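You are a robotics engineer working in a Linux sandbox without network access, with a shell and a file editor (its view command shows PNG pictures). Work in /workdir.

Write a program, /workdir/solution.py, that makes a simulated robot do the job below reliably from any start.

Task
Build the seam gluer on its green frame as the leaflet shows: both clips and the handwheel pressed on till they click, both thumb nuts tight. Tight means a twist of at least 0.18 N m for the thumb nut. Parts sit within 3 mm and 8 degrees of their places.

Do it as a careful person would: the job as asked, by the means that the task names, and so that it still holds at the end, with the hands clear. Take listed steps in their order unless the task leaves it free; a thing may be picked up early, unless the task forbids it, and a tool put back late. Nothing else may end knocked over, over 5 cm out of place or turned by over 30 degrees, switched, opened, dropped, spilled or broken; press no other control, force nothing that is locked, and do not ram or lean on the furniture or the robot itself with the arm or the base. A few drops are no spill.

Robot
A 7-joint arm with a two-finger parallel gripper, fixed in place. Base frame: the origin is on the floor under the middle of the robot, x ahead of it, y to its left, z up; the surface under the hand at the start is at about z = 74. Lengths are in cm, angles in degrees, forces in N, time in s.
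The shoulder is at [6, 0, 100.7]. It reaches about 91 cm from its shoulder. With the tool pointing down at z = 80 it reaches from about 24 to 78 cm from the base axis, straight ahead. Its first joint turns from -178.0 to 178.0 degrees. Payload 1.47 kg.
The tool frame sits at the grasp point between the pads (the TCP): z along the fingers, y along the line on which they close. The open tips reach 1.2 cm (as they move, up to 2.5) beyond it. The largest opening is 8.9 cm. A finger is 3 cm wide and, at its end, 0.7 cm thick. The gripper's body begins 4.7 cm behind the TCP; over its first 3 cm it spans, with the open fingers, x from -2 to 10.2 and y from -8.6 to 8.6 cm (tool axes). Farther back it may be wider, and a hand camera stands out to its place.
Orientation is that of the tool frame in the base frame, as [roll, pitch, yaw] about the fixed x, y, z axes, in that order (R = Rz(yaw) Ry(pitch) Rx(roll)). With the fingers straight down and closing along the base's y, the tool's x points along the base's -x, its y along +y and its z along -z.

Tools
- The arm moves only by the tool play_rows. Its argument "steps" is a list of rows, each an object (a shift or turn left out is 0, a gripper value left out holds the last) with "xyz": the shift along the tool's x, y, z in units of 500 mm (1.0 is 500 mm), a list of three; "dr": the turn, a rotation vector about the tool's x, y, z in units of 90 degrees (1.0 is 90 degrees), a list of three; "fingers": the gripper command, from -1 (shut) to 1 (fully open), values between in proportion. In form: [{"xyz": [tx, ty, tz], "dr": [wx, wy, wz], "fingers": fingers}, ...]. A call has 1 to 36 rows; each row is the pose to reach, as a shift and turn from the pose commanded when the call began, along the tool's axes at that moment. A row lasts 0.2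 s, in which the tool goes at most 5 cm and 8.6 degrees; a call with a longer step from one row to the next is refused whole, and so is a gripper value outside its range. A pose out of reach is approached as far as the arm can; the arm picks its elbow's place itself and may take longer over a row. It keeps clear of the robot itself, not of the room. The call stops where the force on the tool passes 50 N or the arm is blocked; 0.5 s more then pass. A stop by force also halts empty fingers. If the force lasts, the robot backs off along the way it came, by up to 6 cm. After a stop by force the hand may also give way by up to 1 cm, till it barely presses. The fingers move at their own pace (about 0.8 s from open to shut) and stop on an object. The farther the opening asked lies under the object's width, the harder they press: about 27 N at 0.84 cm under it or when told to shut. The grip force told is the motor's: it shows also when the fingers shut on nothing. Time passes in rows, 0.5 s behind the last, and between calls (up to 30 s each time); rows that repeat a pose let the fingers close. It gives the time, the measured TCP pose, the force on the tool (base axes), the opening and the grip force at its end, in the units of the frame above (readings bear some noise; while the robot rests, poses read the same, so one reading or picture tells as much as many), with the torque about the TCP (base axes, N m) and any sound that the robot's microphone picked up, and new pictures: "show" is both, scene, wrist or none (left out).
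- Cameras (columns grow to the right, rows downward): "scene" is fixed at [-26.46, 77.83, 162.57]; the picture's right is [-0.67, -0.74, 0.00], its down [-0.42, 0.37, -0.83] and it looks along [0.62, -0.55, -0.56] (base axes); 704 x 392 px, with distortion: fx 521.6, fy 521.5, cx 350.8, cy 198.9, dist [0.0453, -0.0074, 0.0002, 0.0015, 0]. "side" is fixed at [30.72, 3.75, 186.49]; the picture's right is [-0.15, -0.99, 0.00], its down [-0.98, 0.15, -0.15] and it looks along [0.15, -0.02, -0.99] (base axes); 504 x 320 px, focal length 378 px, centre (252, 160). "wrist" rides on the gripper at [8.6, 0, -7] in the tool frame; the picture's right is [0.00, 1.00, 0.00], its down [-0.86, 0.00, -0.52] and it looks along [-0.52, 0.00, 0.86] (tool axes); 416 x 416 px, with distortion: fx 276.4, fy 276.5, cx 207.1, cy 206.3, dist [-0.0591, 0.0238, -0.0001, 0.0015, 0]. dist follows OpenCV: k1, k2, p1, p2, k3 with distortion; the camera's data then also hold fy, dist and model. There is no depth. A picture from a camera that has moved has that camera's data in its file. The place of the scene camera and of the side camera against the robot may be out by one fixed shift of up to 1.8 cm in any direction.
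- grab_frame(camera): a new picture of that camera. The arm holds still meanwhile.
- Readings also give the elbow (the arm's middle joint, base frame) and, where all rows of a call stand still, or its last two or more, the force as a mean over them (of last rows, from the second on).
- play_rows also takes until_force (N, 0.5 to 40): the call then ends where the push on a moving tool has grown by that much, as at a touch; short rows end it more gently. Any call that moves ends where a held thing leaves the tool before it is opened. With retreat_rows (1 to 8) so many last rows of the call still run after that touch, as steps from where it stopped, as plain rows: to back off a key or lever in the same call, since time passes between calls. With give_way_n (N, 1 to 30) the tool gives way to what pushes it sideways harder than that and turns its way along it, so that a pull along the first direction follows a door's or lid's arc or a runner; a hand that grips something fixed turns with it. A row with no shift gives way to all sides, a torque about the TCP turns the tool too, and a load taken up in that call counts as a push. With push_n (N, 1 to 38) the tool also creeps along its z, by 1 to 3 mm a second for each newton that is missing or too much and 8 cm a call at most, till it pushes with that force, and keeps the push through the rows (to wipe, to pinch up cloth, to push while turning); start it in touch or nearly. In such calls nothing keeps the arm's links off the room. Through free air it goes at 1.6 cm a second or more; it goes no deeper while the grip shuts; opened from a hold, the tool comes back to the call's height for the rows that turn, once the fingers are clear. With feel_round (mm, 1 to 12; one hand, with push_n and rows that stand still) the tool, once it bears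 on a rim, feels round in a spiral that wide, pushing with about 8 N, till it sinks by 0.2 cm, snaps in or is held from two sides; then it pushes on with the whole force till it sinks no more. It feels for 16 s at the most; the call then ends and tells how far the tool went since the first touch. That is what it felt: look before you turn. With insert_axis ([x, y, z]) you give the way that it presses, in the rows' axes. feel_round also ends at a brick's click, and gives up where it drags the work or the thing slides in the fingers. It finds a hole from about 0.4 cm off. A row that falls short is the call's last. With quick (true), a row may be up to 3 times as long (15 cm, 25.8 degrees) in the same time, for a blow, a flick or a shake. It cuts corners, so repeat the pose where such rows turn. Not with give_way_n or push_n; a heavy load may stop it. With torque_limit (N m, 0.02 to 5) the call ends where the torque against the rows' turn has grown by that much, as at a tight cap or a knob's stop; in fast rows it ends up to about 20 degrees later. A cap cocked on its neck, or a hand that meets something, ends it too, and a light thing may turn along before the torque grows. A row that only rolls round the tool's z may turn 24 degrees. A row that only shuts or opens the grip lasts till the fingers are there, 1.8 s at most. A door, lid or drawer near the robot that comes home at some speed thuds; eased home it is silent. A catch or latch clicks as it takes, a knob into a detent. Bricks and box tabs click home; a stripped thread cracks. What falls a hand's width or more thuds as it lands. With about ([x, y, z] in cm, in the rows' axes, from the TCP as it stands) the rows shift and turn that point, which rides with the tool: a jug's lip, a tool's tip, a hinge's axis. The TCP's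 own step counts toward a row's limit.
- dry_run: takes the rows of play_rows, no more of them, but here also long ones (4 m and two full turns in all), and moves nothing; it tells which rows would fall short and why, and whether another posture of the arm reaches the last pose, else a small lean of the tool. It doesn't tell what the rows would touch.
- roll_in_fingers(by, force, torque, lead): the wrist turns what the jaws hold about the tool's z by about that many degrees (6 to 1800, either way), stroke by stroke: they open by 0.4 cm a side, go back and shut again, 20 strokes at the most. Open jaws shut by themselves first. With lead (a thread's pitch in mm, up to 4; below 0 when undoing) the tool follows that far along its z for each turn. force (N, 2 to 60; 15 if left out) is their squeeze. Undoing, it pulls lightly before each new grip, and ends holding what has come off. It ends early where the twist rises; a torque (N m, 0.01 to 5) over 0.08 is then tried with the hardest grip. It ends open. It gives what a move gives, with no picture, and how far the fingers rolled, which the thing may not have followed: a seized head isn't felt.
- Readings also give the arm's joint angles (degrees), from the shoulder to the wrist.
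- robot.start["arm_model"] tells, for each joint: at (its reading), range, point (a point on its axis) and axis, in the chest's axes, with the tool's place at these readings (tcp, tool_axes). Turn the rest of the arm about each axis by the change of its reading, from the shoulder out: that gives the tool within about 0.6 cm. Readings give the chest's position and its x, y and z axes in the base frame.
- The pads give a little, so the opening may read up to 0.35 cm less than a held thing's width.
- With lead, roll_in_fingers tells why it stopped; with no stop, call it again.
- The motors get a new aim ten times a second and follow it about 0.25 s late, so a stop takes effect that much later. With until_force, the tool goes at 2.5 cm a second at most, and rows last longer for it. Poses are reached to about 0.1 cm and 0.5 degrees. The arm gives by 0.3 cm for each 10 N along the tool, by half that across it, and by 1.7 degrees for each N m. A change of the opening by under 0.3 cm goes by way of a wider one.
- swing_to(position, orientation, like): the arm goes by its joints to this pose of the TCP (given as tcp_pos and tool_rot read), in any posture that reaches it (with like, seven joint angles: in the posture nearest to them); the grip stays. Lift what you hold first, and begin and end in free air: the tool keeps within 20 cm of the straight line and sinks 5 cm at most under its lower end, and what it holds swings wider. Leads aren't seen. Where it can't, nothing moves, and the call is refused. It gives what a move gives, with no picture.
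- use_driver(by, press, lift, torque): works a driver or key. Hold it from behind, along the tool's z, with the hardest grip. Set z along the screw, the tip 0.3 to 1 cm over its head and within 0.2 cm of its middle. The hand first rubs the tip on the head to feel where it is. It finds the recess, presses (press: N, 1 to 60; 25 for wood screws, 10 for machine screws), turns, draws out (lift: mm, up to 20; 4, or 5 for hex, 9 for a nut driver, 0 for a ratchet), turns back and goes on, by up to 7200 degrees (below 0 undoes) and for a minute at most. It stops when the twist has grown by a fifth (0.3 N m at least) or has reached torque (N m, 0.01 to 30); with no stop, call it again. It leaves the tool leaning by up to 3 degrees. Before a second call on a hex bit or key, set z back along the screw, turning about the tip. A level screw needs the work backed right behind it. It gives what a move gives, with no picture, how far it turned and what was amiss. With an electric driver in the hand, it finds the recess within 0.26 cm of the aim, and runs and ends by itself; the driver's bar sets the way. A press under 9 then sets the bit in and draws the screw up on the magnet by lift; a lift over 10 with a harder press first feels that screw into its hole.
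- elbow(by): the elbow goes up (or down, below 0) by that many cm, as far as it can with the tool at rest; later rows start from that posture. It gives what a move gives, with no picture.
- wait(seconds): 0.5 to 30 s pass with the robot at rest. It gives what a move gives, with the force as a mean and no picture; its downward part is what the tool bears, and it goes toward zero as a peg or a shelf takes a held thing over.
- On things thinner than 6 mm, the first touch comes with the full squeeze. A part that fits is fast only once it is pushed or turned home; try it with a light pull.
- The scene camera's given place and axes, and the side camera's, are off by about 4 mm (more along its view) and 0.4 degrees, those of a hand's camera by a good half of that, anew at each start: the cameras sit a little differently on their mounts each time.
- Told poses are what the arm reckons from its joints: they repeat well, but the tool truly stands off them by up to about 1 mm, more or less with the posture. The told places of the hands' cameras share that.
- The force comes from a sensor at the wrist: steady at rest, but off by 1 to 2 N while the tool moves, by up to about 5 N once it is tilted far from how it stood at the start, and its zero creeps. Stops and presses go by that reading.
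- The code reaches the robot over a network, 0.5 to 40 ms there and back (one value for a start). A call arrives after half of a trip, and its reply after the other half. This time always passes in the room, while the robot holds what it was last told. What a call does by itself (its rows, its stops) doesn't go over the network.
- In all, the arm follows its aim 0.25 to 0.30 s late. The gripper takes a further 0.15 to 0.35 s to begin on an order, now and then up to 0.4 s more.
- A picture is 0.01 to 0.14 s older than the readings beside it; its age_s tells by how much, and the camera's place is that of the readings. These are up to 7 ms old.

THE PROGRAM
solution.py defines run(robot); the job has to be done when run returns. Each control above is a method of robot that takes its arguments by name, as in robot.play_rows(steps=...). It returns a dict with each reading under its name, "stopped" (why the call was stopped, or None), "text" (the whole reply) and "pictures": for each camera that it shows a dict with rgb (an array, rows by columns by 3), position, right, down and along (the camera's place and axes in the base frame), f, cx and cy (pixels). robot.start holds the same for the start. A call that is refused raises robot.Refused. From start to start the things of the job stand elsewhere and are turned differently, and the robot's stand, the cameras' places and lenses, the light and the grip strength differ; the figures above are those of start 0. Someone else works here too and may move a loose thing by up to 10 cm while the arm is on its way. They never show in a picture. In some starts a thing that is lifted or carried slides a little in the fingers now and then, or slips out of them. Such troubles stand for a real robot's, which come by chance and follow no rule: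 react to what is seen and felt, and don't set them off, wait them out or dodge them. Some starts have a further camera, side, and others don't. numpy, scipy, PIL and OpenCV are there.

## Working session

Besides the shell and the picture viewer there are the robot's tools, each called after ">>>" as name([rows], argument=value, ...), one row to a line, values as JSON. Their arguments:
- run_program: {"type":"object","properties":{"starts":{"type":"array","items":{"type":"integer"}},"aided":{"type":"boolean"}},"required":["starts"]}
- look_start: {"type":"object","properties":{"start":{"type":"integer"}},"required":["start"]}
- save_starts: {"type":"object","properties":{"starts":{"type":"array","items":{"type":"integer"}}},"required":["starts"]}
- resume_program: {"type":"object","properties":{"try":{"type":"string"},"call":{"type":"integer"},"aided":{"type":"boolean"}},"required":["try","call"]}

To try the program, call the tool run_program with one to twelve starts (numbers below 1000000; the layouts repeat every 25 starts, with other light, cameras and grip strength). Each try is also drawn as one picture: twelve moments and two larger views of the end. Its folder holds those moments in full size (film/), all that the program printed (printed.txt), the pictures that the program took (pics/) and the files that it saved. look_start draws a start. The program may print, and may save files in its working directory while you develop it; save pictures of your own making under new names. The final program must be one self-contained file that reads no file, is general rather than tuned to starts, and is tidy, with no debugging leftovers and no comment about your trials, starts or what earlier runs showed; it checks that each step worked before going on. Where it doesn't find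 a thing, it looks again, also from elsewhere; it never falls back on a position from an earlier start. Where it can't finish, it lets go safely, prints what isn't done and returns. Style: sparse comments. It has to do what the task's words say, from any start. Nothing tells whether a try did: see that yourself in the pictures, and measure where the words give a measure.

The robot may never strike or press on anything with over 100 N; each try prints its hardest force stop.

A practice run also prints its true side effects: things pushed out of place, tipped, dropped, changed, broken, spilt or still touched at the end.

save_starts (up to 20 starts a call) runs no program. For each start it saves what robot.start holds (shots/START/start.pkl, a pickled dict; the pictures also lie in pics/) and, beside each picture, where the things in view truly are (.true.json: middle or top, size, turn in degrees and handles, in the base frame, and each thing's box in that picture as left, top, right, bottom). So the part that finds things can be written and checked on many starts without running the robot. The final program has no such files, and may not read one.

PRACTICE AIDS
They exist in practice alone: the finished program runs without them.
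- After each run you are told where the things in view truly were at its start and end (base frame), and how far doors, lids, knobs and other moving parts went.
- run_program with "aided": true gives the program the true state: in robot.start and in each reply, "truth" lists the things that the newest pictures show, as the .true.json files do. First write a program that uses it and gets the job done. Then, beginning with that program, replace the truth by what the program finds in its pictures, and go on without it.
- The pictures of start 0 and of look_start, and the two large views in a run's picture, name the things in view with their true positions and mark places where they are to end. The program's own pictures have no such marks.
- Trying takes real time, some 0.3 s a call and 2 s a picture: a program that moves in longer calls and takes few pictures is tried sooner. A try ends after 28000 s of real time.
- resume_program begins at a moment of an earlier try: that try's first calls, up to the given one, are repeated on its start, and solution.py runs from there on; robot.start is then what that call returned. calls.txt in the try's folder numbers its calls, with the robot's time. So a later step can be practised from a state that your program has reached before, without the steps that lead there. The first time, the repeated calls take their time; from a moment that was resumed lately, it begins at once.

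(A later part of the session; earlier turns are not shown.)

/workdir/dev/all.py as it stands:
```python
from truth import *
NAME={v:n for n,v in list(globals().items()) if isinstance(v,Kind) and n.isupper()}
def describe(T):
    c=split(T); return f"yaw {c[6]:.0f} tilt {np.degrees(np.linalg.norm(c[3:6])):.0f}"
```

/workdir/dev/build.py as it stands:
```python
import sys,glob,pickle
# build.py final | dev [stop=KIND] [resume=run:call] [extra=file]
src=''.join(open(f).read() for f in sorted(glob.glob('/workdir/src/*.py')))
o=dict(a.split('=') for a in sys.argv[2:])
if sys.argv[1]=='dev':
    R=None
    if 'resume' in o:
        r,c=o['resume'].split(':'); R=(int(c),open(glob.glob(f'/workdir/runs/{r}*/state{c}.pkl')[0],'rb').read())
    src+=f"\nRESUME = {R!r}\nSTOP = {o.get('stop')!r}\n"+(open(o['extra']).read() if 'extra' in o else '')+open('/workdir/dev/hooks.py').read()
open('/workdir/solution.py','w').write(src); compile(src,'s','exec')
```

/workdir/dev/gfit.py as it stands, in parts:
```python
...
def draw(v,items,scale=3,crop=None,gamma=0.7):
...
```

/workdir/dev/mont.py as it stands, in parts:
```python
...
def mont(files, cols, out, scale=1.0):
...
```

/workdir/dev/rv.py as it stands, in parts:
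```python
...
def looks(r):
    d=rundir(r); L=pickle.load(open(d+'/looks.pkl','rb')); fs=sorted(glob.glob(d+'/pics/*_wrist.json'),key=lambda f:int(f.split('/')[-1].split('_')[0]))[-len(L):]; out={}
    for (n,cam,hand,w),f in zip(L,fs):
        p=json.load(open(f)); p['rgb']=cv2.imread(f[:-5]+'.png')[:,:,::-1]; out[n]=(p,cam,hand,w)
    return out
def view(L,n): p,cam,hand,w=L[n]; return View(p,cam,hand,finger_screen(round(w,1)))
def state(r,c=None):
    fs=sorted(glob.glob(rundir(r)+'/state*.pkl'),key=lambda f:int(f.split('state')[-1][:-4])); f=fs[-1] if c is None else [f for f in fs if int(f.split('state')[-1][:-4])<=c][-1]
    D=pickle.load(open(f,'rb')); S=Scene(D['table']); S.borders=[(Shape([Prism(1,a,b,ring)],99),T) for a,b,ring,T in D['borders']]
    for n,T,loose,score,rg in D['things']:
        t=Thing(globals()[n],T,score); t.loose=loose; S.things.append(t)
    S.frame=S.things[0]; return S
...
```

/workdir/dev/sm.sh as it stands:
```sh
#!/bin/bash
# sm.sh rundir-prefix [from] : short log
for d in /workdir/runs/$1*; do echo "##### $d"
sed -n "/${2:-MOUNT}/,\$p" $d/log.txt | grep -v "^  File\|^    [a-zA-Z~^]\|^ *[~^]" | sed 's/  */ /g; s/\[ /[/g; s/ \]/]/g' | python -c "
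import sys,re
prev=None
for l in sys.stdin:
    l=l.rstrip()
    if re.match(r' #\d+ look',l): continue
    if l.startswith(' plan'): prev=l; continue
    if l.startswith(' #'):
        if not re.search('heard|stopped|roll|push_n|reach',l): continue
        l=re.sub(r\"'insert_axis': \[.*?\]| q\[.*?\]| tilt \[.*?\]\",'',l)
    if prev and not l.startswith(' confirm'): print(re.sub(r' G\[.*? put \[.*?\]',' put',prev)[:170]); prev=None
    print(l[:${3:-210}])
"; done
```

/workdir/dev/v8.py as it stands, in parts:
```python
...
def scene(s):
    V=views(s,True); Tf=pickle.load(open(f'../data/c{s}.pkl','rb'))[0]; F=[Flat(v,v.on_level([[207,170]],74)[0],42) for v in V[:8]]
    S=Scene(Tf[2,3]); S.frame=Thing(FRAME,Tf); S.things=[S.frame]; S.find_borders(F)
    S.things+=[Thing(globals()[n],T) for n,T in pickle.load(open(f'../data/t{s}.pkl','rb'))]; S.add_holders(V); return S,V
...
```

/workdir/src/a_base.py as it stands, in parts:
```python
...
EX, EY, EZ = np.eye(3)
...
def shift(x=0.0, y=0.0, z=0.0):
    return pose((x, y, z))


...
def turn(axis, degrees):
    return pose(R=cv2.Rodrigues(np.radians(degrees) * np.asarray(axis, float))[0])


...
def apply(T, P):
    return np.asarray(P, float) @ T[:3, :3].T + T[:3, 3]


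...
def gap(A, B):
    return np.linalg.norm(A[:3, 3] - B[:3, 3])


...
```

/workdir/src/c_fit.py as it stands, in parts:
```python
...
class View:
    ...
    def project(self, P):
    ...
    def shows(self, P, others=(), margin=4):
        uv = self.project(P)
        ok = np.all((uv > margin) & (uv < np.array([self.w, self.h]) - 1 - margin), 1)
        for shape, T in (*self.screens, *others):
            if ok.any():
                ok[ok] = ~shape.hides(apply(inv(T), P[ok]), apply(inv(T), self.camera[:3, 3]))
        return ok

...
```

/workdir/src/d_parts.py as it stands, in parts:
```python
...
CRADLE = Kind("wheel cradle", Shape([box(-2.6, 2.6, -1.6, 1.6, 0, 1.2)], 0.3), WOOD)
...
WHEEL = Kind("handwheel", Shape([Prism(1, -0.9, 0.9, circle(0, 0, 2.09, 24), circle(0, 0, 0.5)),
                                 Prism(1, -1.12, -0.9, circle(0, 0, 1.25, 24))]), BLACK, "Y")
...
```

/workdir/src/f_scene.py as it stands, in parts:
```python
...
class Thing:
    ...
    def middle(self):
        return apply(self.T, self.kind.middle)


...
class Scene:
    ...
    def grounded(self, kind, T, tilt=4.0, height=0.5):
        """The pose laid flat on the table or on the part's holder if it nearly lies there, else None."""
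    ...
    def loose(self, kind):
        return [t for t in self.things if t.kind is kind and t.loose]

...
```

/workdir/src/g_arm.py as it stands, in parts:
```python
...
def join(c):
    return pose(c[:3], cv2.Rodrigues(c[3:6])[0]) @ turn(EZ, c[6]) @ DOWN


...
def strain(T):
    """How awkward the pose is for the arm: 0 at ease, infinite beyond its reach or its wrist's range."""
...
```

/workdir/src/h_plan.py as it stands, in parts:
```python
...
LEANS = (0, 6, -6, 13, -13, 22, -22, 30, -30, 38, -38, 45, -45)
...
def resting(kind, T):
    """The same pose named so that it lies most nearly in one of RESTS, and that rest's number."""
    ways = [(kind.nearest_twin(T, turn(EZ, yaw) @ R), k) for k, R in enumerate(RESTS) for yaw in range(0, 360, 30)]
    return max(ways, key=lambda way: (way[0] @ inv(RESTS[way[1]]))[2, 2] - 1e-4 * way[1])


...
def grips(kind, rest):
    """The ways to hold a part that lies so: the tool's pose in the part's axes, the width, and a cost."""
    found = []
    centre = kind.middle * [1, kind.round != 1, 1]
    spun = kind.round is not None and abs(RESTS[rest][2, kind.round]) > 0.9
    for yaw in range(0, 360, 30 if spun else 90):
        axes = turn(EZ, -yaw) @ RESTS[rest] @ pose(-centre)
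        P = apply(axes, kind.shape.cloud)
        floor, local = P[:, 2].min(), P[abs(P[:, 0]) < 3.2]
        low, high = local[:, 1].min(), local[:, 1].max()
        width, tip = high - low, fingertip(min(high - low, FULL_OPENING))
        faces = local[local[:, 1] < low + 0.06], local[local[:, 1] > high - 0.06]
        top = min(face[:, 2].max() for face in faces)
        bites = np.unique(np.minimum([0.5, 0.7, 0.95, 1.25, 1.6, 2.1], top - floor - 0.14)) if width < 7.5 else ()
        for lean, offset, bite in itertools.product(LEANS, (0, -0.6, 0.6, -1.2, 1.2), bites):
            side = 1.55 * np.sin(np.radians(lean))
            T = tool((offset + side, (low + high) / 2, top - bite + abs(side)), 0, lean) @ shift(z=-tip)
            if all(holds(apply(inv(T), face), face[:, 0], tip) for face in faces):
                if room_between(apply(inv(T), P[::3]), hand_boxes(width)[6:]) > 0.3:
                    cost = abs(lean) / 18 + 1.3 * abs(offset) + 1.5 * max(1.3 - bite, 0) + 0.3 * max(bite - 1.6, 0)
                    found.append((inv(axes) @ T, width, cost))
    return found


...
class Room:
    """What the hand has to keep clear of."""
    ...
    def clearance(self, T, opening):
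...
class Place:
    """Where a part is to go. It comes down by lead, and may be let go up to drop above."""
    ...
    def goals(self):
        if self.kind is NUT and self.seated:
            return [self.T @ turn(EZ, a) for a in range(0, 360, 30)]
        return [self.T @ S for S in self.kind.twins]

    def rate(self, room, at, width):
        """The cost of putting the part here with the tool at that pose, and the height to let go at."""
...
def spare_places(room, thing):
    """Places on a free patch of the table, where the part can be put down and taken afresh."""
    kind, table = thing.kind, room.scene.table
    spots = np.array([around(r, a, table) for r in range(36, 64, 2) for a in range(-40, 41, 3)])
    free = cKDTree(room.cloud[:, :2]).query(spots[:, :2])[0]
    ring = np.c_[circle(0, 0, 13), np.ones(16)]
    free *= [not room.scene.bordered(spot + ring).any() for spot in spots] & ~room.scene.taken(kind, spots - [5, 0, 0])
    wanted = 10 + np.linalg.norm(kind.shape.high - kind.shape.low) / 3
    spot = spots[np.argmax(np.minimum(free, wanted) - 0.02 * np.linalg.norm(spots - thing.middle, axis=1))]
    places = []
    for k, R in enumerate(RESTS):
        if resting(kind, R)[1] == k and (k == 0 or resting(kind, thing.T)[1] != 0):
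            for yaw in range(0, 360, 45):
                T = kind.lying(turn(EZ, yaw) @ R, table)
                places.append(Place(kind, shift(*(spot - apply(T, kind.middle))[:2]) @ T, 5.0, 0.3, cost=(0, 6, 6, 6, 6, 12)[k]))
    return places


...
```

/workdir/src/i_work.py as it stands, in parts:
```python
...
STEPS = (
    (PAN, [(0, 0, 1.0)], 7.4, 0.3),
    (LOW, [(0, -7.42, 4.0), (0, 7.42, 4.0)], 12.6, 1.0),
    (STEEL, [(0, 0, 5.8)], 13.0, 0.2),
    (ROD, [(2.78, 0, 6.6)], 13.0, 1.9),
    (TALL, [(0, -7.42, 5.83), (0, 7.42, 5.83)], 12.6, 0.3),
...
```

```bash
cd /workdir/dev; cat > v16.py <<'EOF'
from v8 import *
for s in (10,6):
    S,V=scene(s); Tf=S.frame.T; w=S.loose(WHEEL)[0]; w.T=S.grounded(WHEEL,w.T)
    for kind,seats,*_ in STEPS[:8]:
        for seat,t in zip(seats,S.loose(kind)): t.T=Tf@shift(*seat); t.loose=False
    place=Place(WHEEL,Tf@shift(0,-9.9,5.8),1,0,True); room=Room(S,w); T,rest=resting(WHEEL,w.T)
    S2=copy.copy(S); S2.borders=[]; room2=Room(S2,w); S3=copy.copy(S); S3.things=[t for t in S.things if t.kind is not CRADLE]; room3=Room(S3,w)
    for g,width,cost in grips(WHEEL,rest):
        if width<4 or cost>3.2: continue
        r=min(place.rate(room,goal@g,width)[0] for goal in place.goals()); at=place.T@g
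        if r<9 and 'tilt 6' in describe(at):
            picks=[(round(strain(T@turn(EY,ro)@g),1),*[round(R.clearance(T@turn(EY,ro)@g,width),1) for R in (room,room2,room3)]) for ro in (-10,-20,-30)]
            print('  ',g[:3,3].round(2),describe(at),f'cost {cost:.1f} rate {r:.1f}',' '.join('/'.join(map(str,p)) for p in picks))
    v=max(V,key=lambda v:v.shows(w.middle[None],margin=40)[0]/gap(v.camera,w.T))
ims=[]
L=__import__('rv').looks('021_start10'); S=__import__('rv').state('021_start10',244); C=[t for t in S.things if t.kind is CRADLE][0]
for r,n in (('021_start10',246),('019_start10',246),('018_start6',236),('018_start6',238)):
    rv=__import__('rv'); L=rv.looks(r); S=rv.state(r,244); C=[t for t in S.things if t.kind is CRADLE][0]; v=rv.view(L,n)
    x,y=np.clip(v.project(C.middle[None])[0].astype(int),60,356); im=draw(v,[(CRADLE.shape,C.T)],4); ims.append(im[4*(y-60):4*(y+60),4*(x-60):4*(x+60)])
mont(ims,4,'../out/m.png',0.8)
EOF
export OMP_NUM_THREADS=1; python v16.py
```

```text
   [-0.   -0.69  1.33] yaw -90 tilt 6 cost 1.1 rate 1.3 0.0/0.0/0.0/0.0 0.0/0.0/0.0/0.0 0.0/0.0/0.0/0.0
   [-0.   -0.69  0.83] yaw -90 tilt 6 cost 1.3 rate 1.2 0.0/0.0/0.0/0.0 0.0/0.0/0.0/0.0 0.0/0.0/0.0/0.0
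   [-0.   -1.29  2.23] yaw -90 tilt 6 cost 2.8 rate 0.0 0.0/0.0/0.7/0.0 0.0/0.0/0.2/0.0 0.0/0.0/0.0/0.0
   [-0.   -1.29  1.98] yaw -90 tilt 6 cost 2.4 rate 0.0 0.0/0.0/0.4/0.0 0.0/0.0/0.0/0.0 0.0/0.0/0.0/0.0
   [-0.   -1.29  1.68] yaw -90 tilt 6 cost 2.0 rate 0.0 0.0/0.0/0.1/0.0 0.0/0.0/0.0/0.0 0.0/0.0/0.0/0.0
   [-0.   -1.29  1.33] yaw -90 tilt 6 cost 1.9 rate 0.0 0.0/0.0/0.0/0.0 0.0/0.0/0.0/0.0 0.0/0.0/0.0/0.0
   [-0.   -1.29  0.83] yaw -90 tilt 6 cost 2.0 rate 0.0 0.0/0.0/0.0/0.0 0.0/0.0/0.0/0.0 0.0/0.0/0.0/0.0
   [-0.   -0.69  1.33] yaw -90 tilt 6 cost 1.1 rate 1.3 inf/0.0/0.0/0.0 1.8/0.0/0.0/0.0 0.0/0.0/0.0/0.0
   [-0.   -0.69  0.83] yaw -90 tilt 6 cost 1.3 rate 1.2 inf/0.0/0.0/0.0 2.0/0.0/0.0/0.0 0.0/0.0/0.0/0.0
   [-0.   -1.29  2.23] yaw -90 tilt 6 cost 2.8 rate 0.0 inf/0.0/0.7/0.0 1.9/0.0/0.2/0.0 0.0/0.0/0.0/0.0
   [-0.   -1.29  1.98] yaw -90 tilt 6 cost 2.4 rate 0.0 inf/0.0/0.4/0.0 2.0/0.0/0.0/0.0 0.0/0.0/0.0/0.0
   [-0.   -1.29  1.68] yaw -90 tilt 6 cost 2.0 rate 0.0 inf/0.0/0.1/0.0 2.1/0.0/0.0/0.0 0.0/0.0/0.0/0.0
   [-0.   -1.29  1.33] yaw -90 tilt 6 cost 1.9 rate 0.0 inf/0.0/0.0/0.0 inf/0.0/0.0/0.0 0.0/0.0/0.0/0.0
   [-0.   -1.29  0.83] yaw -90 tilt 6 cost 2.0 rate 0.0 inf/0.0/0.0/0.0 inf/0.0/0.0/0.0 0.0/0.0/0.0/0.0
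```

View /workdir/out/m.png

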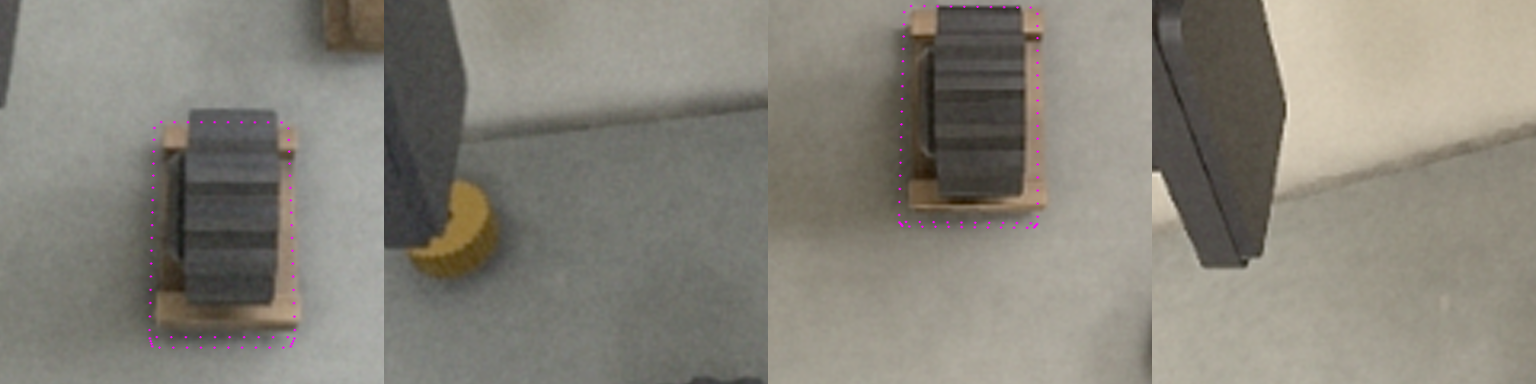

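```bash
cd /workdir && python - <<'EOF'
def sub(f, a, b, n=1):
    s = open(f).read(); assert s.count(a) >= 1, (f, a); open(f, 'w').write(s.replace(a, b, n))
sub('src/h_plan.py', '''    found = []
    centre = kind.middle''', '''    found, offsets = [], (0, -0.6, 0.6, -1.2, 1.2) + (-1.5, 1.5) * (kind is WHEEL)
    centre = kind.middle''')
sub('src/h_plan.py', 'itertools.product(LEANS, (0, -0.6, 0.6, -1.2, 1.2), bites)', 'itertools.product(LEANS, offsets, bites)')
EOF
cd dev; export OMP_NUM_THREADS=1; (timeout 550 python p3.py 1 0 1 2 3 4 5 > ../out/a.txt 2>&1 &  timeout 550 python p3.py 1 6 7 8 9 10 11 > ../out/b.txt 2>&1; wait); cat ../out/a.txt ../out/b.txt
```

```text
0 [57. -7.] 35s LOW 7/38, BLO drag@[88. 20.][-13.   0.]/45 2/13, CLIP LACK, WHE 1/22>/22 2/6/6
1 [57. -2.] 17s WHE 6/21/6, NUT 2/30
2 [57. -2.] 20s WHE 6/21/6
3 [57. -2.] 21s BLO 4/38, WHE 6/21/6
4 [57.  3.] 13s WHE 5/12/6, GUI 6/45> 1/0
5 [57. -7.] 18s WHE 1/22>/22 2/6/6, PLA 5/45> 2/0
6 [57. -7.] 24s BLO 3/30, CLI drag@[ 66. -48.][-12.   4.]/15 0/0, WHE 1/22>/22 2/6/6, GUI drag@[86. 32.][-10.  -8.]/50 1/13> 1/0
7 [62. -7.] 16s TAL 3/45> 0/0, CLI 4/38, WHE 2/33>/13 2/6/6, GUI drag@[84. 17.][-12.  -4.]/25 1/0
8 [57. -7.] 18s WHE 1/22>/22 2/6/6, NUT 5/45
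9 [57.  3.] 14s ROD LACK, BLO 2/30> 1/0, CLI drag@[ 79. -38.][-2. 13.]/33 1/13, WHE 5/12/6, NUT 2/30
10 [57.  3.] 19s WHE 5/12/6, PLA drag@[71. 47.][ -2. -13.]/25 3/0, NUT 6/30
11 [57. -7.] 16s CLI 4/38> 0/0, WHE 1/22>/22 2/6/6, PLA 7/38
```

```bash
cd /workdir && python - <<'EOF'
def sub(f, a, b, n=1):
    s = open(f).read(); assert s.count(a) >= 1, (f, a); open(f, 'w').write(s.replace(a, b, n))
sub('src/h_plan.py', '''                places.append(Place(kind, shift(*(spot - apply(T, kind.middle))[:2]) @ T, 5.0, 0.3, cost=(0, 6, 6, 6, 6, 12)[k]))
''', '''                rolls_to_edge = kind.round is not None and abs(T[1, kind.round]) > 0.5
                cost = (0, 6, 6, 6, 6, 12)[k] + 2 * rolls_to_edge
                places.append(Place(kind, shift(*(spot - apply(T, kind.middle))[:2]) @ T, 5.0, 0.3, cost=cost))
''')
sub('src/h_plan.py', 'cost = abs(lean) / 18 + 1.3', 'cost = abs(lean) / 18 + max(abs(lean) - 24, 0) / 7 + 1.3')
EOF
python dev/build.py dev
```

```text
(no output)
```

>>> run_program(starts=[0,1,2,6], aided=true)

```text
start 0: the program ran to its end; ended at 1050 s after 384 calls; force stops 0; side effects: none; picture: runs/022_start0/film.png
truly, at the start (base frame, cm): low bronze bearing middle [36.7, 4.9, 74.9], turned -95.0 degrees; low bronze bearing middle [81.6, 21.3, 74.9], turned -66.0 degrees; tall white bearing middle [37.3, -12.2, 75.9], turned -20.0 degrees; tall white bearing middle [68.4, -3.3, 75.9], turned 4.0 degrees; black pressure block middle [46.1, 15.5, 75.0], turned 158.0 degrees; black pressure block middle [87.5, 20.4, 75.0], turned -162.0 degrees; steel paste roller middle [49.4, -31.3, 77.5], turned 0.0 degrees; red rubber roller middle [56.9, -30.2, 77.5], turned 0.0 degrees; brass metering rod middle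 [63.4, -29.1, 77.4], turned 0.0 degrees; paste pan middle [66.1, 18.9, 75.8], turned -98.0 degrees; feed table middle [53.3, 36.3, 75.7], turned -90.0 degrees; yellow delivery plate middle [68.9, 35.6, 74.4], turned -94.0 degrees; blue side guide middle [43.0, 24.2, 74.6], turned -131.0 degrees; blue side guide middle [53.9, 12.1, 74.6], turned 33.0 degrees; orange clip middle [39.3, -5.9, 74.7], turned 158.0 degrees; thumb nut middle [72.1, 3.0, 74.7], turned 4.0 degrees
truly, at the end (base frame, cm): low bronze bearing middle [57.0, -14.1, 78.9], turned -90.0 degrees; low bronze bearing middle [57.0, 0.7, 78.9], turned -90.0 degrees; tall white bearing middle [57.1, 0.7, 81.7], turned -90.0 degrees; tall white bearing middle [57.1, -14.1, 81.7], turned 90.0 degrees; black pressure block middle [57.0, -14.1, 84.7], turned 90.0 degrees; black pressure block middle [62.4, 20.5, 75.0], turned 88.0 degrees; steel paste roller middle [57.0, -7.8, 79.8], turned 0.0 degrees; red rubber roller middle [57.0, -6.7, 83.6], turned 0.0 degrees; brass metering rod middle [59.7, -5.7, 80.6], turned 0.0 degrees; paste pan middle [56.9, -6.7, 76.8], turned 90.0 degrees; feed table middle [53.3, 36.3, 75.7], turned -90.0 degrees; yellow delivery plate middle [68.9, 35.6, 74.4], turned -94.0 degrees; blue side guide middle [43.0, 24.2, 74.6], turned -131.0 degrees; blue side guide middle [53.9, 12.1, 74.6], turned 33.0 degrees; orange clip middle [39.3, -5.9, 74.7], turned 158.0 degrees; thumb nut middle [72.1, 3.0, 74.7], turned 4.0 degrees
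a move fell short (stopped in row 11: the held thing left the tool; the commanded pose is now the measured one); trying again
the black pressure block isn't where it was; trying again
the black pressure block isn't where it was; trying again
the black pressure block isn't where it was; trying again
Stopped: the black pressure block couldn't be seated. Not done: black pressure block, orange clip, orange clip, handwheel, yellow delivery plate, feed table, blue side guide, blue side guide, thumb nut, thumb nut

start 1: the program ran to its end; ended at 1647 s after 565 calls; force stops 1, the hardest at 50 N; side effects: none; picture: runs/022_start1/film.png
truly, at the start (base frame, cm): low bronze bearing middle [57.8, 28.9, 74.9], turned 51.0 degrees; low bronze bearing middle [38.7, 3.7, 74.9], turned -112.0 degrees; tall white bearing middle [68.9, 1.0, 75.9], turned 125.0 degrees; tall white bearing middle [52.0, 26.0, 75.9], turned 50.0 degrees; black pressure block middle [44.7, 13.6, 75.0], turned 113.0 degrees; black pressure block middle [66.2, 16.5, 75.0], turned 71.0 degrees; steel paste roller middle [49.4, -26.3, 77.5], turned 0.0 degrees; red rubber roller middle [56.9, -25.2, 77.5], turned 0.0 degrees; brass metering rod middle [63.4, -24.1, 77.4], turned 0.0 degrees; paste pan middle [69.0, 28.3, 75.8], turned -19.0 degrees; feed table middle [53.3, 41.3, 75.7], turned -90.0 degrees; yellow delivery plate middle [64.0, 41.1, 75.8], turned -97.0 degrees; blue side guide middle [54.0, 15.6, 74.6], turned -113.0 degrees; blue side guide middle [32.5, 23.4, 74.6], turned 99.0 degrees; orange clip middle [55.0, -39.9, 74.7], turned 100.0 degrees; thumb nut middle [78.2, -38.9, 74.7], turned 143.0 degrees
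truly, at the end (base frame, cm): low bronze bearing middle [57.0, 5.7, 78.9], turned 90.0 degrees; low bronze bearing middle [56.9, -9.2, 78.9], turned -90.0 degrees; tall white bearing middle [57.1, -9.1, 81.7], turned 90.0 degrees; tall white bearing middle [57.1, 5.7, 81.7], turned 90.0 degrees; black pressure block middle [57.1, 5.6, 84.7], turned 90.0 degrees; black pressure block middle [57.1, -9.1, 84.7], turned 90.0 degrees; steel paste roller middle [57.0, -2.9, 79.8], turned 0.0 degrees; red rubber roller middle [57.1, -1.8, 83.6], turned 0.0 degrees; brass metering rod middle [59.7, -0.6, 80.6], turned 0.0 degrees; paste pan middle [56.9, -1.7, 76.8], turned -90.0 degrees; feed table middle [53.3, 41.3, 75.7], turned -90.0 degrees; yellow delivery plate middle [64.0, 41.1, 75.8], turned -97.0 degrees; blue side guide middle [54.0, 15.6, 74.6], turned -113.0 degrees; blue side guide middle [32.5, 23.4, 74.6], turned 99.0 degrees; orange clip middle [35.2, -24.3, 74.7], turned 89.0 degrees; thumb nut middle [78.2, -38.9, 74.7], turned 143.0 degrees
the paste pan doesn't sit right; trying again
the grip on the paste pan failed; trying again
the brass metering rod doesn't sit right; trying again
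the grip on the black pressure block failed; trying again
the black pressure block isn't where it was; trying again
the orange clip doesn't go in; trying again
the orange clip isn't where it was; trying again
a move fell short (stopped in row 3: the held thing left the tool; the commanded pose is now the measured one); trying again
Stopped: the orange clip couldn't be seated. Not done: orange clip, handwheel, yellow delivery plate, feed table, blue side guide, blue side guide, thumb nut, thumb nut

start 2: the program ran to its end; ended at 1015 s after 369 calls; force stops 0; side effects: none; picture: runs/022_start2/film.png
truly, at the start (base frame, cm): low bronze bearing middle [43.1, 17.3, 74.9], turned -103.0 degrees; low bronze bearing middle [34.8, 21.0, 74.9], turned 139.0 degrees; tall white bearing middle [48.7, 25.2, 75.9], turned -63.0 degrees; tall white bearing middle [70.9, 49.3, 75.9], turned 91.0 degrees; black pressure block middle [36.5, -3.0, 75.0], turned -51.0 degrees; black pressure block middle [39.8, 27.4, 75.0], turned -131.0 degrees; steel paste roller middle [49.4, -26.3, 77.5], turned 0.0 degrees; red rubber roller middle [56.9, -25.2, 77.5], turned 0.0 degrees; brass metering rod middle [63.4, -24.1, 77.4], turned 0.0 degrees; paste pan middle [61.7, 18.1, 75.8], turned -177.0 degrees; feed table middle [51.5, 39.3, 75.7], turned -84.0 degrees; yellow delivery plate middle [63.7, 39.0, 75.8], turned -90.0 degrees; blue side guide middle [75.3, 35.8, 74.6], turned 148.0 degrees; blue side guide middle [70.8, 26.1, 74.6], turned 96.0 degrees; orange clip middle [72.8, -0.8, 74.7], turned 15.0 degrees; thumb nut middle [67.7, 1.5, 74.7], turned 85.0 degrees
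truly, at the end (base frame, cm): low bronze bearing middle [57.0, -9.1, 78.9], turned -90.0 degrees; low bronze bearing middle [57.0, 5.8, 78.9], turned 90.0 degrees; tall white bearing middle [57.1, -9.1, 81.7], turned -90.0 degrees; tall white bearing middle [57.0, 5.8, 81.7], turned -90.0 degrees; black pressure block middle [57.0, -9.1, 84.7], turned -90.0 degrees; black pressure block middle [57.0, 5.8, 84.7], turned -90.0 degrees; steel paste roller middle [57.0, -2.6, 79.8], turned 0.0 degrees; red rubber roller middle [57.1, -1.7, 83.6], turned 0.0 degrees; brass metering rod middle [59.8, -0.6, 80.6], turned 0.0 degrees; paste pan middle [57.1, -1.7, 76.8], turned 89.0 degrees; feed table middle [51.5, -1.7, 81.7], turned -90.0 degrees; yellow delivery plate middle [63.2, -1.6, 81.4], turned -90.0 degrees; blue side guide middle [51.5, 2.7, 82.6], turned 91.0 degrees; blue side guide middle [51.6, -6.1, 82.6], turned 90.0 degrees; orange clip middle [57.0, 5.7, 86.5], turned 90.0 degrees; thumb nut middle [50.1, -6.1, 83.9], turned 65.0 degrees
a move fell short (stopped in row 5: the held thing left the tool; the commanded pose is now the measured one); trying again

start 6: the program ran to its end; ended at 1015 s after 355 calls; force stops 0; side effects: none; picture: runs/022_start6/film.png
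truly, at the start (base frame, cm): low bronze bearing middle [55.8, 14.8, 74.9], turned -155.0 degrees; low bronze bearing middle [72.3, 13.6, 74.9], turned -34.0 degrees; tall white bearing middle [37.7, 0.6, 75.9], turned -4.0 degrees; tall white bearing middle [71.6, 24.8, 75.9], turned 179.0 degrees; black pressure block middle [48.2, 11.9, 75.0], turned -68.0 degrees; black pressure block middle [77.6, 22.0, 75.0], turned -147.0 degrees; steel paste roller middle [49.4, -31.3, 77.5], turned 0.0 degrees; red rubber roller middle [56.9, -30.2, 77.5], turned 0.0 degrees; brass metering rod middle [63.4, -29.1, 77.4], turned 0.0 degrees; paste pan middle [64.3, 13.2, 75.8], turned 95.0 degrees; feed table middle [40.4, 38.4, 74.3], turned -76.0 degrees; yellow delivery plate middle [63.2, 29.6, 75.2], turned -89.0 degrees; blue side guide middle [46.0, 27.1, 74.6], turned 144.0 degrees; blue side guide middle [86.0, 32.3, 74.6], turned 140.0 degrees; orange clip middle [66.0, -47.6, 74.7], turned -48.0 degrees; thumb nut middle [76.5, -35.5, 74.7], turned 133.0 degrees
truly, at the end (base frame, cm): low bronze bearing middle [57.0, 0.7, 78.9], turned -90.0 degrees; tall white bearing middle [57.1, -14.2, 81.7], turned -90.0 degrees; tall white bearing middle [57.1, 0.7, 81.7], turned 90.0 degrees; black pressure block middle [57.0, -14.1, 84.7], turned -90.0 degrees; black pressure block middle [52.0, 14.1, 75.0], turned 88.0 degrees; steel paste roller middle [57.1, -7.9, 79.8], turned 0.0 degrees; red rubber roller middle [57.1, -6.7, 83.6], turned 0.0 degrees; brass metering rod middle [59.8, -5.6, 80.6], turned 0.0 degrees; paste pan middle [57.1, -6.6, 76.8], turned -90.0 degrees; feed table middle [40.4, 38.4, 74.3], turned -76.0 degrees; yellow delivery plate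 middle [63.2, 29.6, 75.2], turned -89.0 degrees; blue side guide middle [46.0, 27.1, 74.6], turned 144.0 degrees; blue side guide middle [86.0, 32.3, 74.6], turned 140.0 degrees; orange clip middle [66.0, -47.6, 74.7], turned -48.0 degrees; thumb nut middle [76.5, -35.5, 74.7], turned 133.0 degrees; orange clip middle [40.1, -22.5, 74.7], turned -49.0 degrees
a move fell short (stopped in row 8: the held thing left the tool; the commanded pose is now the measured one); trying again
Stopped: the black pressure block couldn't be seated. Not done: black pressure block, orange clip, orange clip, handwheel, yellow delivery plate, feed table, blue side guide, blue side guide, thumb nut, thumb nut
```

```bash
cd /workdir; bash dev/sm.sh 022_start0 "MOUNT BLOCK (0, 7" 190 | head -60; bash dev/sm.sh 022_start6 "MOUNT BLOCK (0, 7" 190 | head -40
```

```text
##### /workdir/runs/022_start0
== MOUNT BLOCK (0, 7.42, 9.67) after call 208 real 682 robot 509
 confirm 0.79 moved [-0.01 0.02 -0.] 179.7 T-E [-0.13 -0.05 0.01]
 plan BLOCK at [87.63 20.45 74.99] NONE
 DRAG BLOCK
 #217 t460 play 16 {'until_force': 3} -> [28.43 28.37 4.14] yaw 74.1 F[-0.9 0.5 1.3] w0.00 stopped in row 13: '
 confirm LOST
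 plan BLOCK at [74.63 20.39 74.99] cost 2.1 pick [17.64 27.06 3.64] yaw -71.6 tilt [0. -0.] w1.92 put yaw 0.0 tilt [-0. -0.] drop 0.0 direct
 MISHAP the black pressure block isn't where it was
 #224 t479 play 8 -> [17.54 27.12 13.13] yaw -71.5 F[-0.3 -0.2 0.] w5.48 out of reach, approached as far as the arm can: row 3 (row 3: the arm is stretched; short by 0.9 cm and 0.0 degrees)
 LOOK FOR BLOCK
 stray [30.05 26.9 1.01] r[72.8 -63.7 -61.3] 0.71 T-E [-0.11 -0.07 0.04]; [0.25 43.47 0.] r[0. -0. 92.] 0.39 ;
 stray [30.01 26.93 1.03] r[72.4 -64.4 -61.5] 0.70 T-E [-0.07 -0.11 0.03]; [3.88 61.27 1.58] r[72.3 68.7 74.1] 0.48 ;
 confirm 0.73 moved [0.05 -0.05 -0.06] 2.0 T-E [-0.12 -0.06 0.09]
 plan BLOCK at [86.02 20.06 74.91] NONE
 DRAG BLOCK
 #247 t530 play 16 {'until_force': 3} -> [28.27 27.69 4.56] yaw 44.3 F[-0.6 0. 1.6] w0.00 stopped in row 13: '
 confirm LOST
 plan BLOCK at [72.95 20. 74.91] cost 6.0 pick [15.96 26.67 2.78] yaw 9.3 tilt [-0. -0.] w3.20 put yaw 90.0 tilt [0. -0.] drop 0.0 STAGE
 MISHAP the black pressure block isn't where it was
 LOOK FOR BLOCK
 stray [25.74 27.08 0.96] r[73.6 -62.2 -62.1] 0.73 T-E [-0.1 -0.04 0.09]; [0.28 42.53 0.99] r[1.3 126.7 126.8] 0.48 ;
 stray [25.72 27.1 0.98] r[73.4 -62.6 -62.4] 0.75 T-E [-0.08 -0.07 0.06]; [0.39 42.41 3.99] r[71.3 67.5 71.6] 0.54 ;
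 confirm 0.72 moved [-0.01 0. -0.03] 0.4 T-E [-0.07 -0.08 0.09]
 plan BLOCK at [81.67 20.28 74.91] NONE
 DRAG BLOCK
 #277 t612 play 16 {'until_force': 3} -> [23.74 26.79 4.36] yaw 95.0 F[-0.4 -0.1 1.7] w0.00 stopped in row 13: '
 confirm LOST
 plan BLOCK at [68.61 20.24 74.91] cost 6.0 pick [11.63 26.91 2.78] yaw 9.6 tilt [0. -0.] w3.20 put yaw 90.0 tilt [0. -0.] drop 0.0 STAGE
 MISHAP the black pressure block isn't where it was
 LOOK FOR BLOCK
 stray [22.78 27.12 1.01] r[72.9 -63.9 -61.8] 0.66 T-E [-0.04 -0.09 0.05]; [-5.47 46.64 0.96] r[0.2 127.2 127.2] 0.49 ;
 stray [22.79 27.09 1.] r[73.1 -63. -62.8] 0.75 T-E [-0.05 -0.06 0.05]; [0.35 42.45 3.96] r[70. 68.3 70.6] 0.54 ;
 confirm 0.74 moved [0.03 0.03 -0.04] 0.1 T-E [-0.08 -0.09 0.09]
 plan BLOCK at [78.78 20.29 74.91] NONE
 DRAG BLOCK
 #307 t698 play 16 {'until_force': 3} -> [21.33 26.77 4.4] yaw 105.4 F[-0.6 0.1 0.8] w0.00 stopped in row 13: '
 #309 t705 play 27 {'until_force': 14} -> [10.59 26.63 4.37] yaw 105.3 F[-0.7 0. 1.9] w0.00 stopped in row 25: '
 confirm 0.63 moved [1.07 0.24 -0.] 1.1 T-E [-0.01 -0.08 0.09]
 plan BLOCK at [69.11 20.38 74.91] cost 6.0 pick [12.12 27.05 2.78] yaw 9.8 tilt [0. -0.] w3.20 put yaw 90.0 tilt [0. -0.] drop 0.0 STAGE
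 held 0.54 slid [-0.02 -0. 0.] 0.1 | firm [-0.03 -0. 0.] | loose 0.61 [-0.18 -0. 0.16] 0.2 T-E [0.04 0.04 0.01]
 aim -> tool [5.39 27.19 2.76] yaw 90.0 tilt [0.2 0.] drop 0.0
 confirm 0.68 moved [0.01 -0.01 0.] 0.3 T-E [0.01 -0.01 0.09]
 plan BLOCK at [62.39 20.51 74.91] cost 6.0 pick [5.4 27.19 2.83] yaw -0.3 tilt [0. 0.] w2.08 put yaw 0.0 tilt [0. -0.] drop 0.0 STAGE
 held 0.64 slid [0. 0.02 -0.] 0.0 | firm [0. 0.03 -0.] | loose 0.63 [0.02 0.03 -0.02] 0.0 T-E [0.08 -0.09 0.08]
 aim -> tool [5.42 27.19 2.85] yaw 0.0 tilt [-0.1 0.2] drop 0.0
 confirm 0.66 moved [0.01 -0.02 0.] 0.4 T-E [0.01 0. 0.09]
 plan BLOCK at [62.39 20.5 74.91] cost 6.0 pick [5.41 27.18 2.83] yaw 0.4 tilt [0. 0.] w2.08 put yaw 0.0 tilt [0. -0.] drop 0.0 STAGE
 held 0.60 slid [-0.01 -0. -0.] 0.0 | firm [-0.03 -0. -0.] | loose 0.60 [-0.04 -0. 0.01] 0.6 T-E [0.07 -0.04 0.14]
 aim -> tool [5.4 27.21 2.79] yaw -0.1 tilt [-0.2 -0.1] drop 0.0
 confirm 0.68 moved [0.03 0.01 0.] 0.4 T-E [-0.01 -0.03 0.09]
 plan BLOCK at [62.41 20.53 74.91] cost 6.0 pick [5.42 27.21 2.83] yaw 0.4 tilt [0. 0.] w2.08 put yaw 0.0 tilt [0. -0.] drop 0.0 STAGE
 held 0.58 slid [-0.01 0.01 0.] 0.1 | firm [-0.02 0.02 0.] | loose 0.60 [-0.05 0.02 0.02] 0.5 T-E [0.05 -0.03 0.06]
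 aim -> tool [5.43 27.19 2.79] yaw -0.1 tilt [-0.1 -0.1] drop 0.0
 confirm 0.64 moved [0.01 0.01 0.] 0.2 T-E [0.01 -0.03 0.09]
 plan BLOCK at [62.39 20.53 74.91] cost 6.0 pick [5.4 27.21 2.83] yaw 0.2 tilt [0. -0.] w2.08 put yaw 0.0 tilt [0. -0.] drop 0.0 STAGE
 held 0.61 slid [-0.01 0.01 0.] 0.0 | firm [-0.02 0.03 0.] | loose 0.62 [-0.06 0.03 0.04] 0.4 T-E [0.11 -0.01 0.06]
 aim -> tool [5.45 27.19 2.79] yaw -0.2 tilt [-0.1 -0.1] drop 0.0
 MISHAP the black pressure block couldn't be seated
END real 1558s robot 1031 cpu 434
##### /workdir/runs/022_start6
== MOUNT BLOCK (0, 7.42, 9.67) after call 172 real 558 robot 427
 confirm 0.84 moved [0.03 -0.04 -0.02] 179.9 T-E [0. 0.01 0.02]
 plan BLOCK at [77.6 21.99 74.98] cost 0.7 pick [20.39 28.64 3.23] yaw 32.7 tilt [7. -10.9] w3.20 put yaw 90.0 tilt [13. -0.] drop 0.0 STAGE
 held 0.69 slid [-0.05 -0.01 -0.01] 0.3 | firm [-0.1 -0.03 -0.02] | loose 0.68 [-0.14 -0.03 0.02] 0.1 T-E [0.06 -0.01 0.01]
 aim -> tool [-3.22 21.21 3.27] yaw 89.7 tilt [13.2 0.] drop 0.0
 confirm 0.73 moved [0.06 0.05 0.] 0.1 T-E [0.02 0.04 0.02]
 plan BLOCK at [53.88 14.66 74.98] cost 0.6 pick [-3.14 21.39 3.64] yaw 0.1 tilt [-0. -0.] w1.92 put yaw -0.1 tilt [0. -0.] drop 0.0 direct
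 #194 t384 play 8 -> [0.05 7.34 17.39] yaw -0.1 F[-0.2 -0.1 -0.4] w0.00 heard: thud | stopped in row 8: the held thing left the tool; the commanded pose is now the measured one
 MISHAP a move fell short (stopped in row 8: the held thing left the tool; the commanded pose is now the measured one)
 LOOK FOR BLOCK
 stray [-2.19 13.43 0.96] r[89.9 -6.1 -5.9] 0.81 T-E [0.02 0.02 0.1]; [5.08 -10.85 0.01] r[-0. 0. 96.2] 0.47 ;
 stray [-2.18 13.44 0.96] r[89.4 -5.9 -6.] 0.80 T-E [0.01 0.01 0.09]; [6.82 -12.26 2.08] r[-106.7 -145. -0.] 0.42 ;
 confirm 0.74 moved [0. 0.01 -0.01] 0.5 T-E [0.01 -0. 0.1]
 plan BLOCK at [54.69 5.7 74.9] cost 7.2 pick [-2.27 12.76 3.19] yaw 82.3 tilt [-21.8 3.] w3.20 put yaw 90.0 tilt [-22. 0.] drop 0.0 STAGE
 held 0.65 slid [-0.05 0.02 0.02] 0.1 | firm [-0.11 0.03 0.05] | loose 0.65 [-0.13 0.03 0.08] 0.4 T-E [0.04 0.1 0.04]
 aim -> tool [-5.11 21.17 3.21] yaw 90.2 tilt [-21.8 0.2] drop 0.0
 confirm 0.77 moved [0.06 -0.03 0.] 0.1 T-E [0.04 -0.01 0.1]
 plan BLOCK at [51.96 14.01 74.9] cost 6.0 pick [-5.06 20.72 2.83] yaw 0.1 tilt [0. 0.] w2.08 put yaw 0.0 tilt [0. -0.] drop 0.0 STAGE
 held 0.68 slid [-0.04 0.01 -0.] 0.0 | firm [-0.08 0.02 -0.] | loose 0.69 [-0.1 0.02 0.02] 0.7 T-E [0.07 0.09 0.11]
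 aim -> tool [-5.03 20.76 2.81] yaw 0.1 tilt [-0.1 -0.] drop 0.0
 confirm 0.75 moved [0.09 0.02 0.] 0.4 T-E [0.01 0.04 0.1]
 plan BLOCK at [51.99 14.06 74.9] cost 6.0 pick [-5.02 20.77 2.83] yaw 0.4 tilt [-0. 0.] w2.08 put yaw 0.0 tilt [0. -0.] drop 0.0 STAGE
 held 0.67 slid [-0.04 -0. -0.] 0.1 | firm [-0.08 -0. -0.] | loose 0.69 [-0.07 -0. -0.02] 0.3 T-E [0.05 0.05 0.05]
 aim -> tool [-5.05 20.77 2.81] yaw -0.1 tilt [0.1 -0.1] drop 0.0
 confirm 0.77 moved [0.04 0.01 0.] 0.4 T-E [0.05 0.06 0.1]
 plan BLOCK at [51.95 14.04 74.9] cost 6.0 pick [-5.07 20.76 2.83] yaw 0.4 tilt [-0. 0.] w2.08 put yaw 0.0 tilt [0. -0.] drop 0.0 STAGE
 held 0.60 slid [-0. -0.01 0.] 0.0 | firm [-0. -0.02 0.] | loose 0.63 [0.33 0.07 -0.16] 29.5 T-E [0.06 0.1 0.05]
 aim -> tool [-5.1 20.77 2.82] yaw 0.2 tilt [-0. -0.] drop 0.0
 confirm 0.77 moved [0.1 -0. 0.] 0.1 T-E [0. 0.07 0.1]
 plan BLOCK at [52. 14.03 74.9] cost 6.0 pick [-5.02 20.75 2.83] yaw 0.1 tilt [0. 0.] w2.08 put yaw 0.0 tilt [0. -0.] drop 0.0 STAGE
 held 0.61 slid [0.03 0. 0.] 0.1 | firm [0.06 0.01 0.] | loose 0.73 [-0.08 0.01 0.18] 0.2 T-E [-0.04 0.09 -0.11]
 aim -> tool [-5.17 20.76 2.81] yaw -0.0 tilt [-0. -0.1] drop 0.0
 confirm 0.78 moved [-0.1 0.02 0.] 0.4 T-E [-0. 0.05 0.1]
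 plan BLOCK at [51.8 14.05 74.9] cost 6.0 pick [-5.22 20.77 2.83] yaw 0.4 tilt [0. -0.] w2.08 put yaw 0.0 tilt [0. -0.] drop 0.0 STAGE
 held 0.65 slid [-0.01 0.01 -0.] 0.1 | firm [-0.02 0.02 -0.] | loose 0.66 [-0.02 0.02 0.] 0.3 T-E [0.07 0.03 0.06]
 aim -> tool [-5.16 20.75 2.77] yaw 0.1 tilt [-0. -0.1] drop 0.0
 confirm 0.80 moved [0.06 -0.01 0.] 0.0 T-E [0.04 0.08 0.1]
 plan BLOCK at [51.96 14.02 74.9] cost 6.0 pick [-5.06 20.74 2.83] yaw 0.0 tilt [0. 0.] w2.08 put yaw 0.0 tilt [0. -0.] drop 0.0 STAGE
 held 0.70 slid [-0. -0. -0.] 0.0 | firm [-0.01 -0. -0.] | loose 0.70 [-0.01 -0. 0.] 0.2 T-E [0.04 0.06 0.1]
```

```bash
cd /workdir; for d in runs/0{09,1,2}*; do grep -n "held thing left" $d/log.txt 2>/dev/null | grep "^[0-9]*: *#" | while IFS=: read n rest; do echo "## $d $(head -$n $d/log.txt | grep "MOUNT" | tail -1 | cut -c1-30)"; head -$n $d/log.txt | grep "^   #" | grep -v look | tail -3 | sed 's/  */ /g; s/\[ /[/g; s/ \]/]/g; s/q\[[^]]*\]//; s/tilt \[[^]]*\]//' | cut -c1-140; done; done 2>/dev/null | head -90
```

```text
## runs/011_start2 == MOUNT TALL [0.   7.42 5.73]
 #130 t234 play 2 -> [13.31 50.85 5.49] yaw 180.8  F[0. 0.4 0.1] w1.91  
 #131 t236 play 5 -> [13.27 50.9 12.45] yaw 180.8  F[0. 0.3 -0.9] w1.91  
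 #132 t242 play 36 -> [2.36 14.11 21.16] yaw 43.5  F[0. -0.9 -0.1] w0.00  heard: thud, thud | stopped in row 27: the held thing left the too
## runs/013_start2 == MOUNT CLIP [ 0.   -7.42 11.
 #191 t337 play 2 -> [-13.48 -7.36 2.47] yaw -145.7  F[0.4 -0.1 0.2] w4.79  
 #192 t339 play 5 -> [-13.48 -7.38 9.49] yaw -145.7  F[0.2 0.2 -0.2] w4.79  
 #193 t341 play 12 -> [-0.85 -7.35 19.34] yaw -93.0  F[-0.9 -0.1 -2.5] w0.00  heard: thud | stopped in row 12: the held thing left the tool;
## runs/013_start2 == MOUNT GUIDE [-5.52  4.4   7
 #324 t673 play 2 -> [18.21 37.17 3.54] yaw 58.4  F[0.2 0.3 0.] w1.58  
 #325 t675 play 5 -> [18.22 37.18 10.45] yaw 58.4  F[0.1 0.6 -0.1] w1.58  
 #326 t678 play 15 -> [-4.81 5.73 19.75] yaw 3.2  F[1.7 -1. 0.5] w0.00  stopped in row 13: the held thing left the tool; the commanded pose 
## runs/015_start1 == MOUNT PAN (0, 0, 1.0) after
 #39 t88 play 2 -> [11.73 30.17 5.14] yaw -19.3  F[-0.3 -0.2 0.9] w5.79  
 #40 t89 play 5 -> [11.71 30.12 12.11] yaw -19.3  F[0.2 -0.1 -0.9] w5.79  
 #41 t91 play 16 -> [7.73 20.77 21.61] yaw -38.6  F[0.3 -1.9 1.8] w0.00  stopped in row 8: the held thing left the tool; the commanded pose 
## runs/017_start10 == MOUNT PLATE (6.2, 0, 7.0) a
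 #349 t692 play 6 -> [6.28 -0.37 19.49] yaw 89.3  F[-0.2 -0.3 0.2] w3.92  
 #350 t696 play 20 -> [-23.55 -26.31 12.63] yaw -0.2  F[0. -0.2 0.4] w3.92  
 #351 t705 play 36 {'until_force': 4} -> [-23.37 -26.38 3.76] yaw -0.0  F[-0.3 0. 1.] w1.12  stopped in row 36: the held thing left the tool
## runs/022_start0 == MOUNT LOW (0, -7.42, 4.0) a
 #54 t117 play 2 -> [-20.32 11.57 3.75] yaw -5.7  F[-0.2 -0.3 0.7] w1.92  
 #55 t119 play 5 -> [-20.35 11.56 10.76] yaw -5.8  F[-0.2 -0.3 -0.1] w1.92  
 #56 t122 play 11 -> [0.08 -7.49 18.11] yaw 0.2  F[-0.2 0.1 -0.2] w0.00  heard: thud | stopped in row 11: the held thing left the tool; the 
## runs/022_start1 == MOUNT CLIP (0, 7.42, 11.83)
 #561 t1642 play 2 -> [-21.62 -22.6 2.76] yaw -0.3  F[0.3 0.5 2.2] w1.81  stops so far: 1, the hardest at 50 N
 #562 t1643 play 5 -> [-21.63 -22.66 9.71] yaw -0.4  F[0.2 0.2 -0.1] w0.47  stops so far: 1, the hardest at 50 N
 #563 t1644 play 7 -> [-21.48 -22.81 12.47] yaw -0.5  F[-0.7 -2. 2.6] w0.00  stops so far: 1, the hardest at 50 N | stopped in row 3: the he
## runs/022_start2 == MOUNT LOW (0, -7.42, 4.0) a
 #53 t114 play 6 {'until_force': 5} -> [-13.95 18.96 3.76] yaw -13.0  F[0.4 0.3 0.3] w3.43  
 #54 t116 play 2 -> [-13.94 18.97 3.77] yaw -13.0  F[0.5 0.3 0.8] w1.91  
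 #55 t118 play 5 -> [-13.93 18.97 10.86] yaw -13.0  F[0.2 0. 0.1] w0.00  stopped in row 5: the held thing left the tool; the commanded pose 
## runs/022_start6 == MOUNT BLOCK (0, 7.42, 9.67)
 #192 t380 play 2 -> [-3.13 21.38 3.66] yaw 0.0  F[-0.4 0. 0.2] w1.92  
 #193 t381 play 5 -> [-3.15 21.36 10.61] yaw 0.0  F[-0.6 -0.4 -0.2] w1.92  
 #194 t384 play 8 -> [0.05 7.34 17.39] yaw -0.1  F[-0.2 -0.1 -0.4] w0.00  heard: thud | stopped in row 8: the held thing left the tool; the 
```

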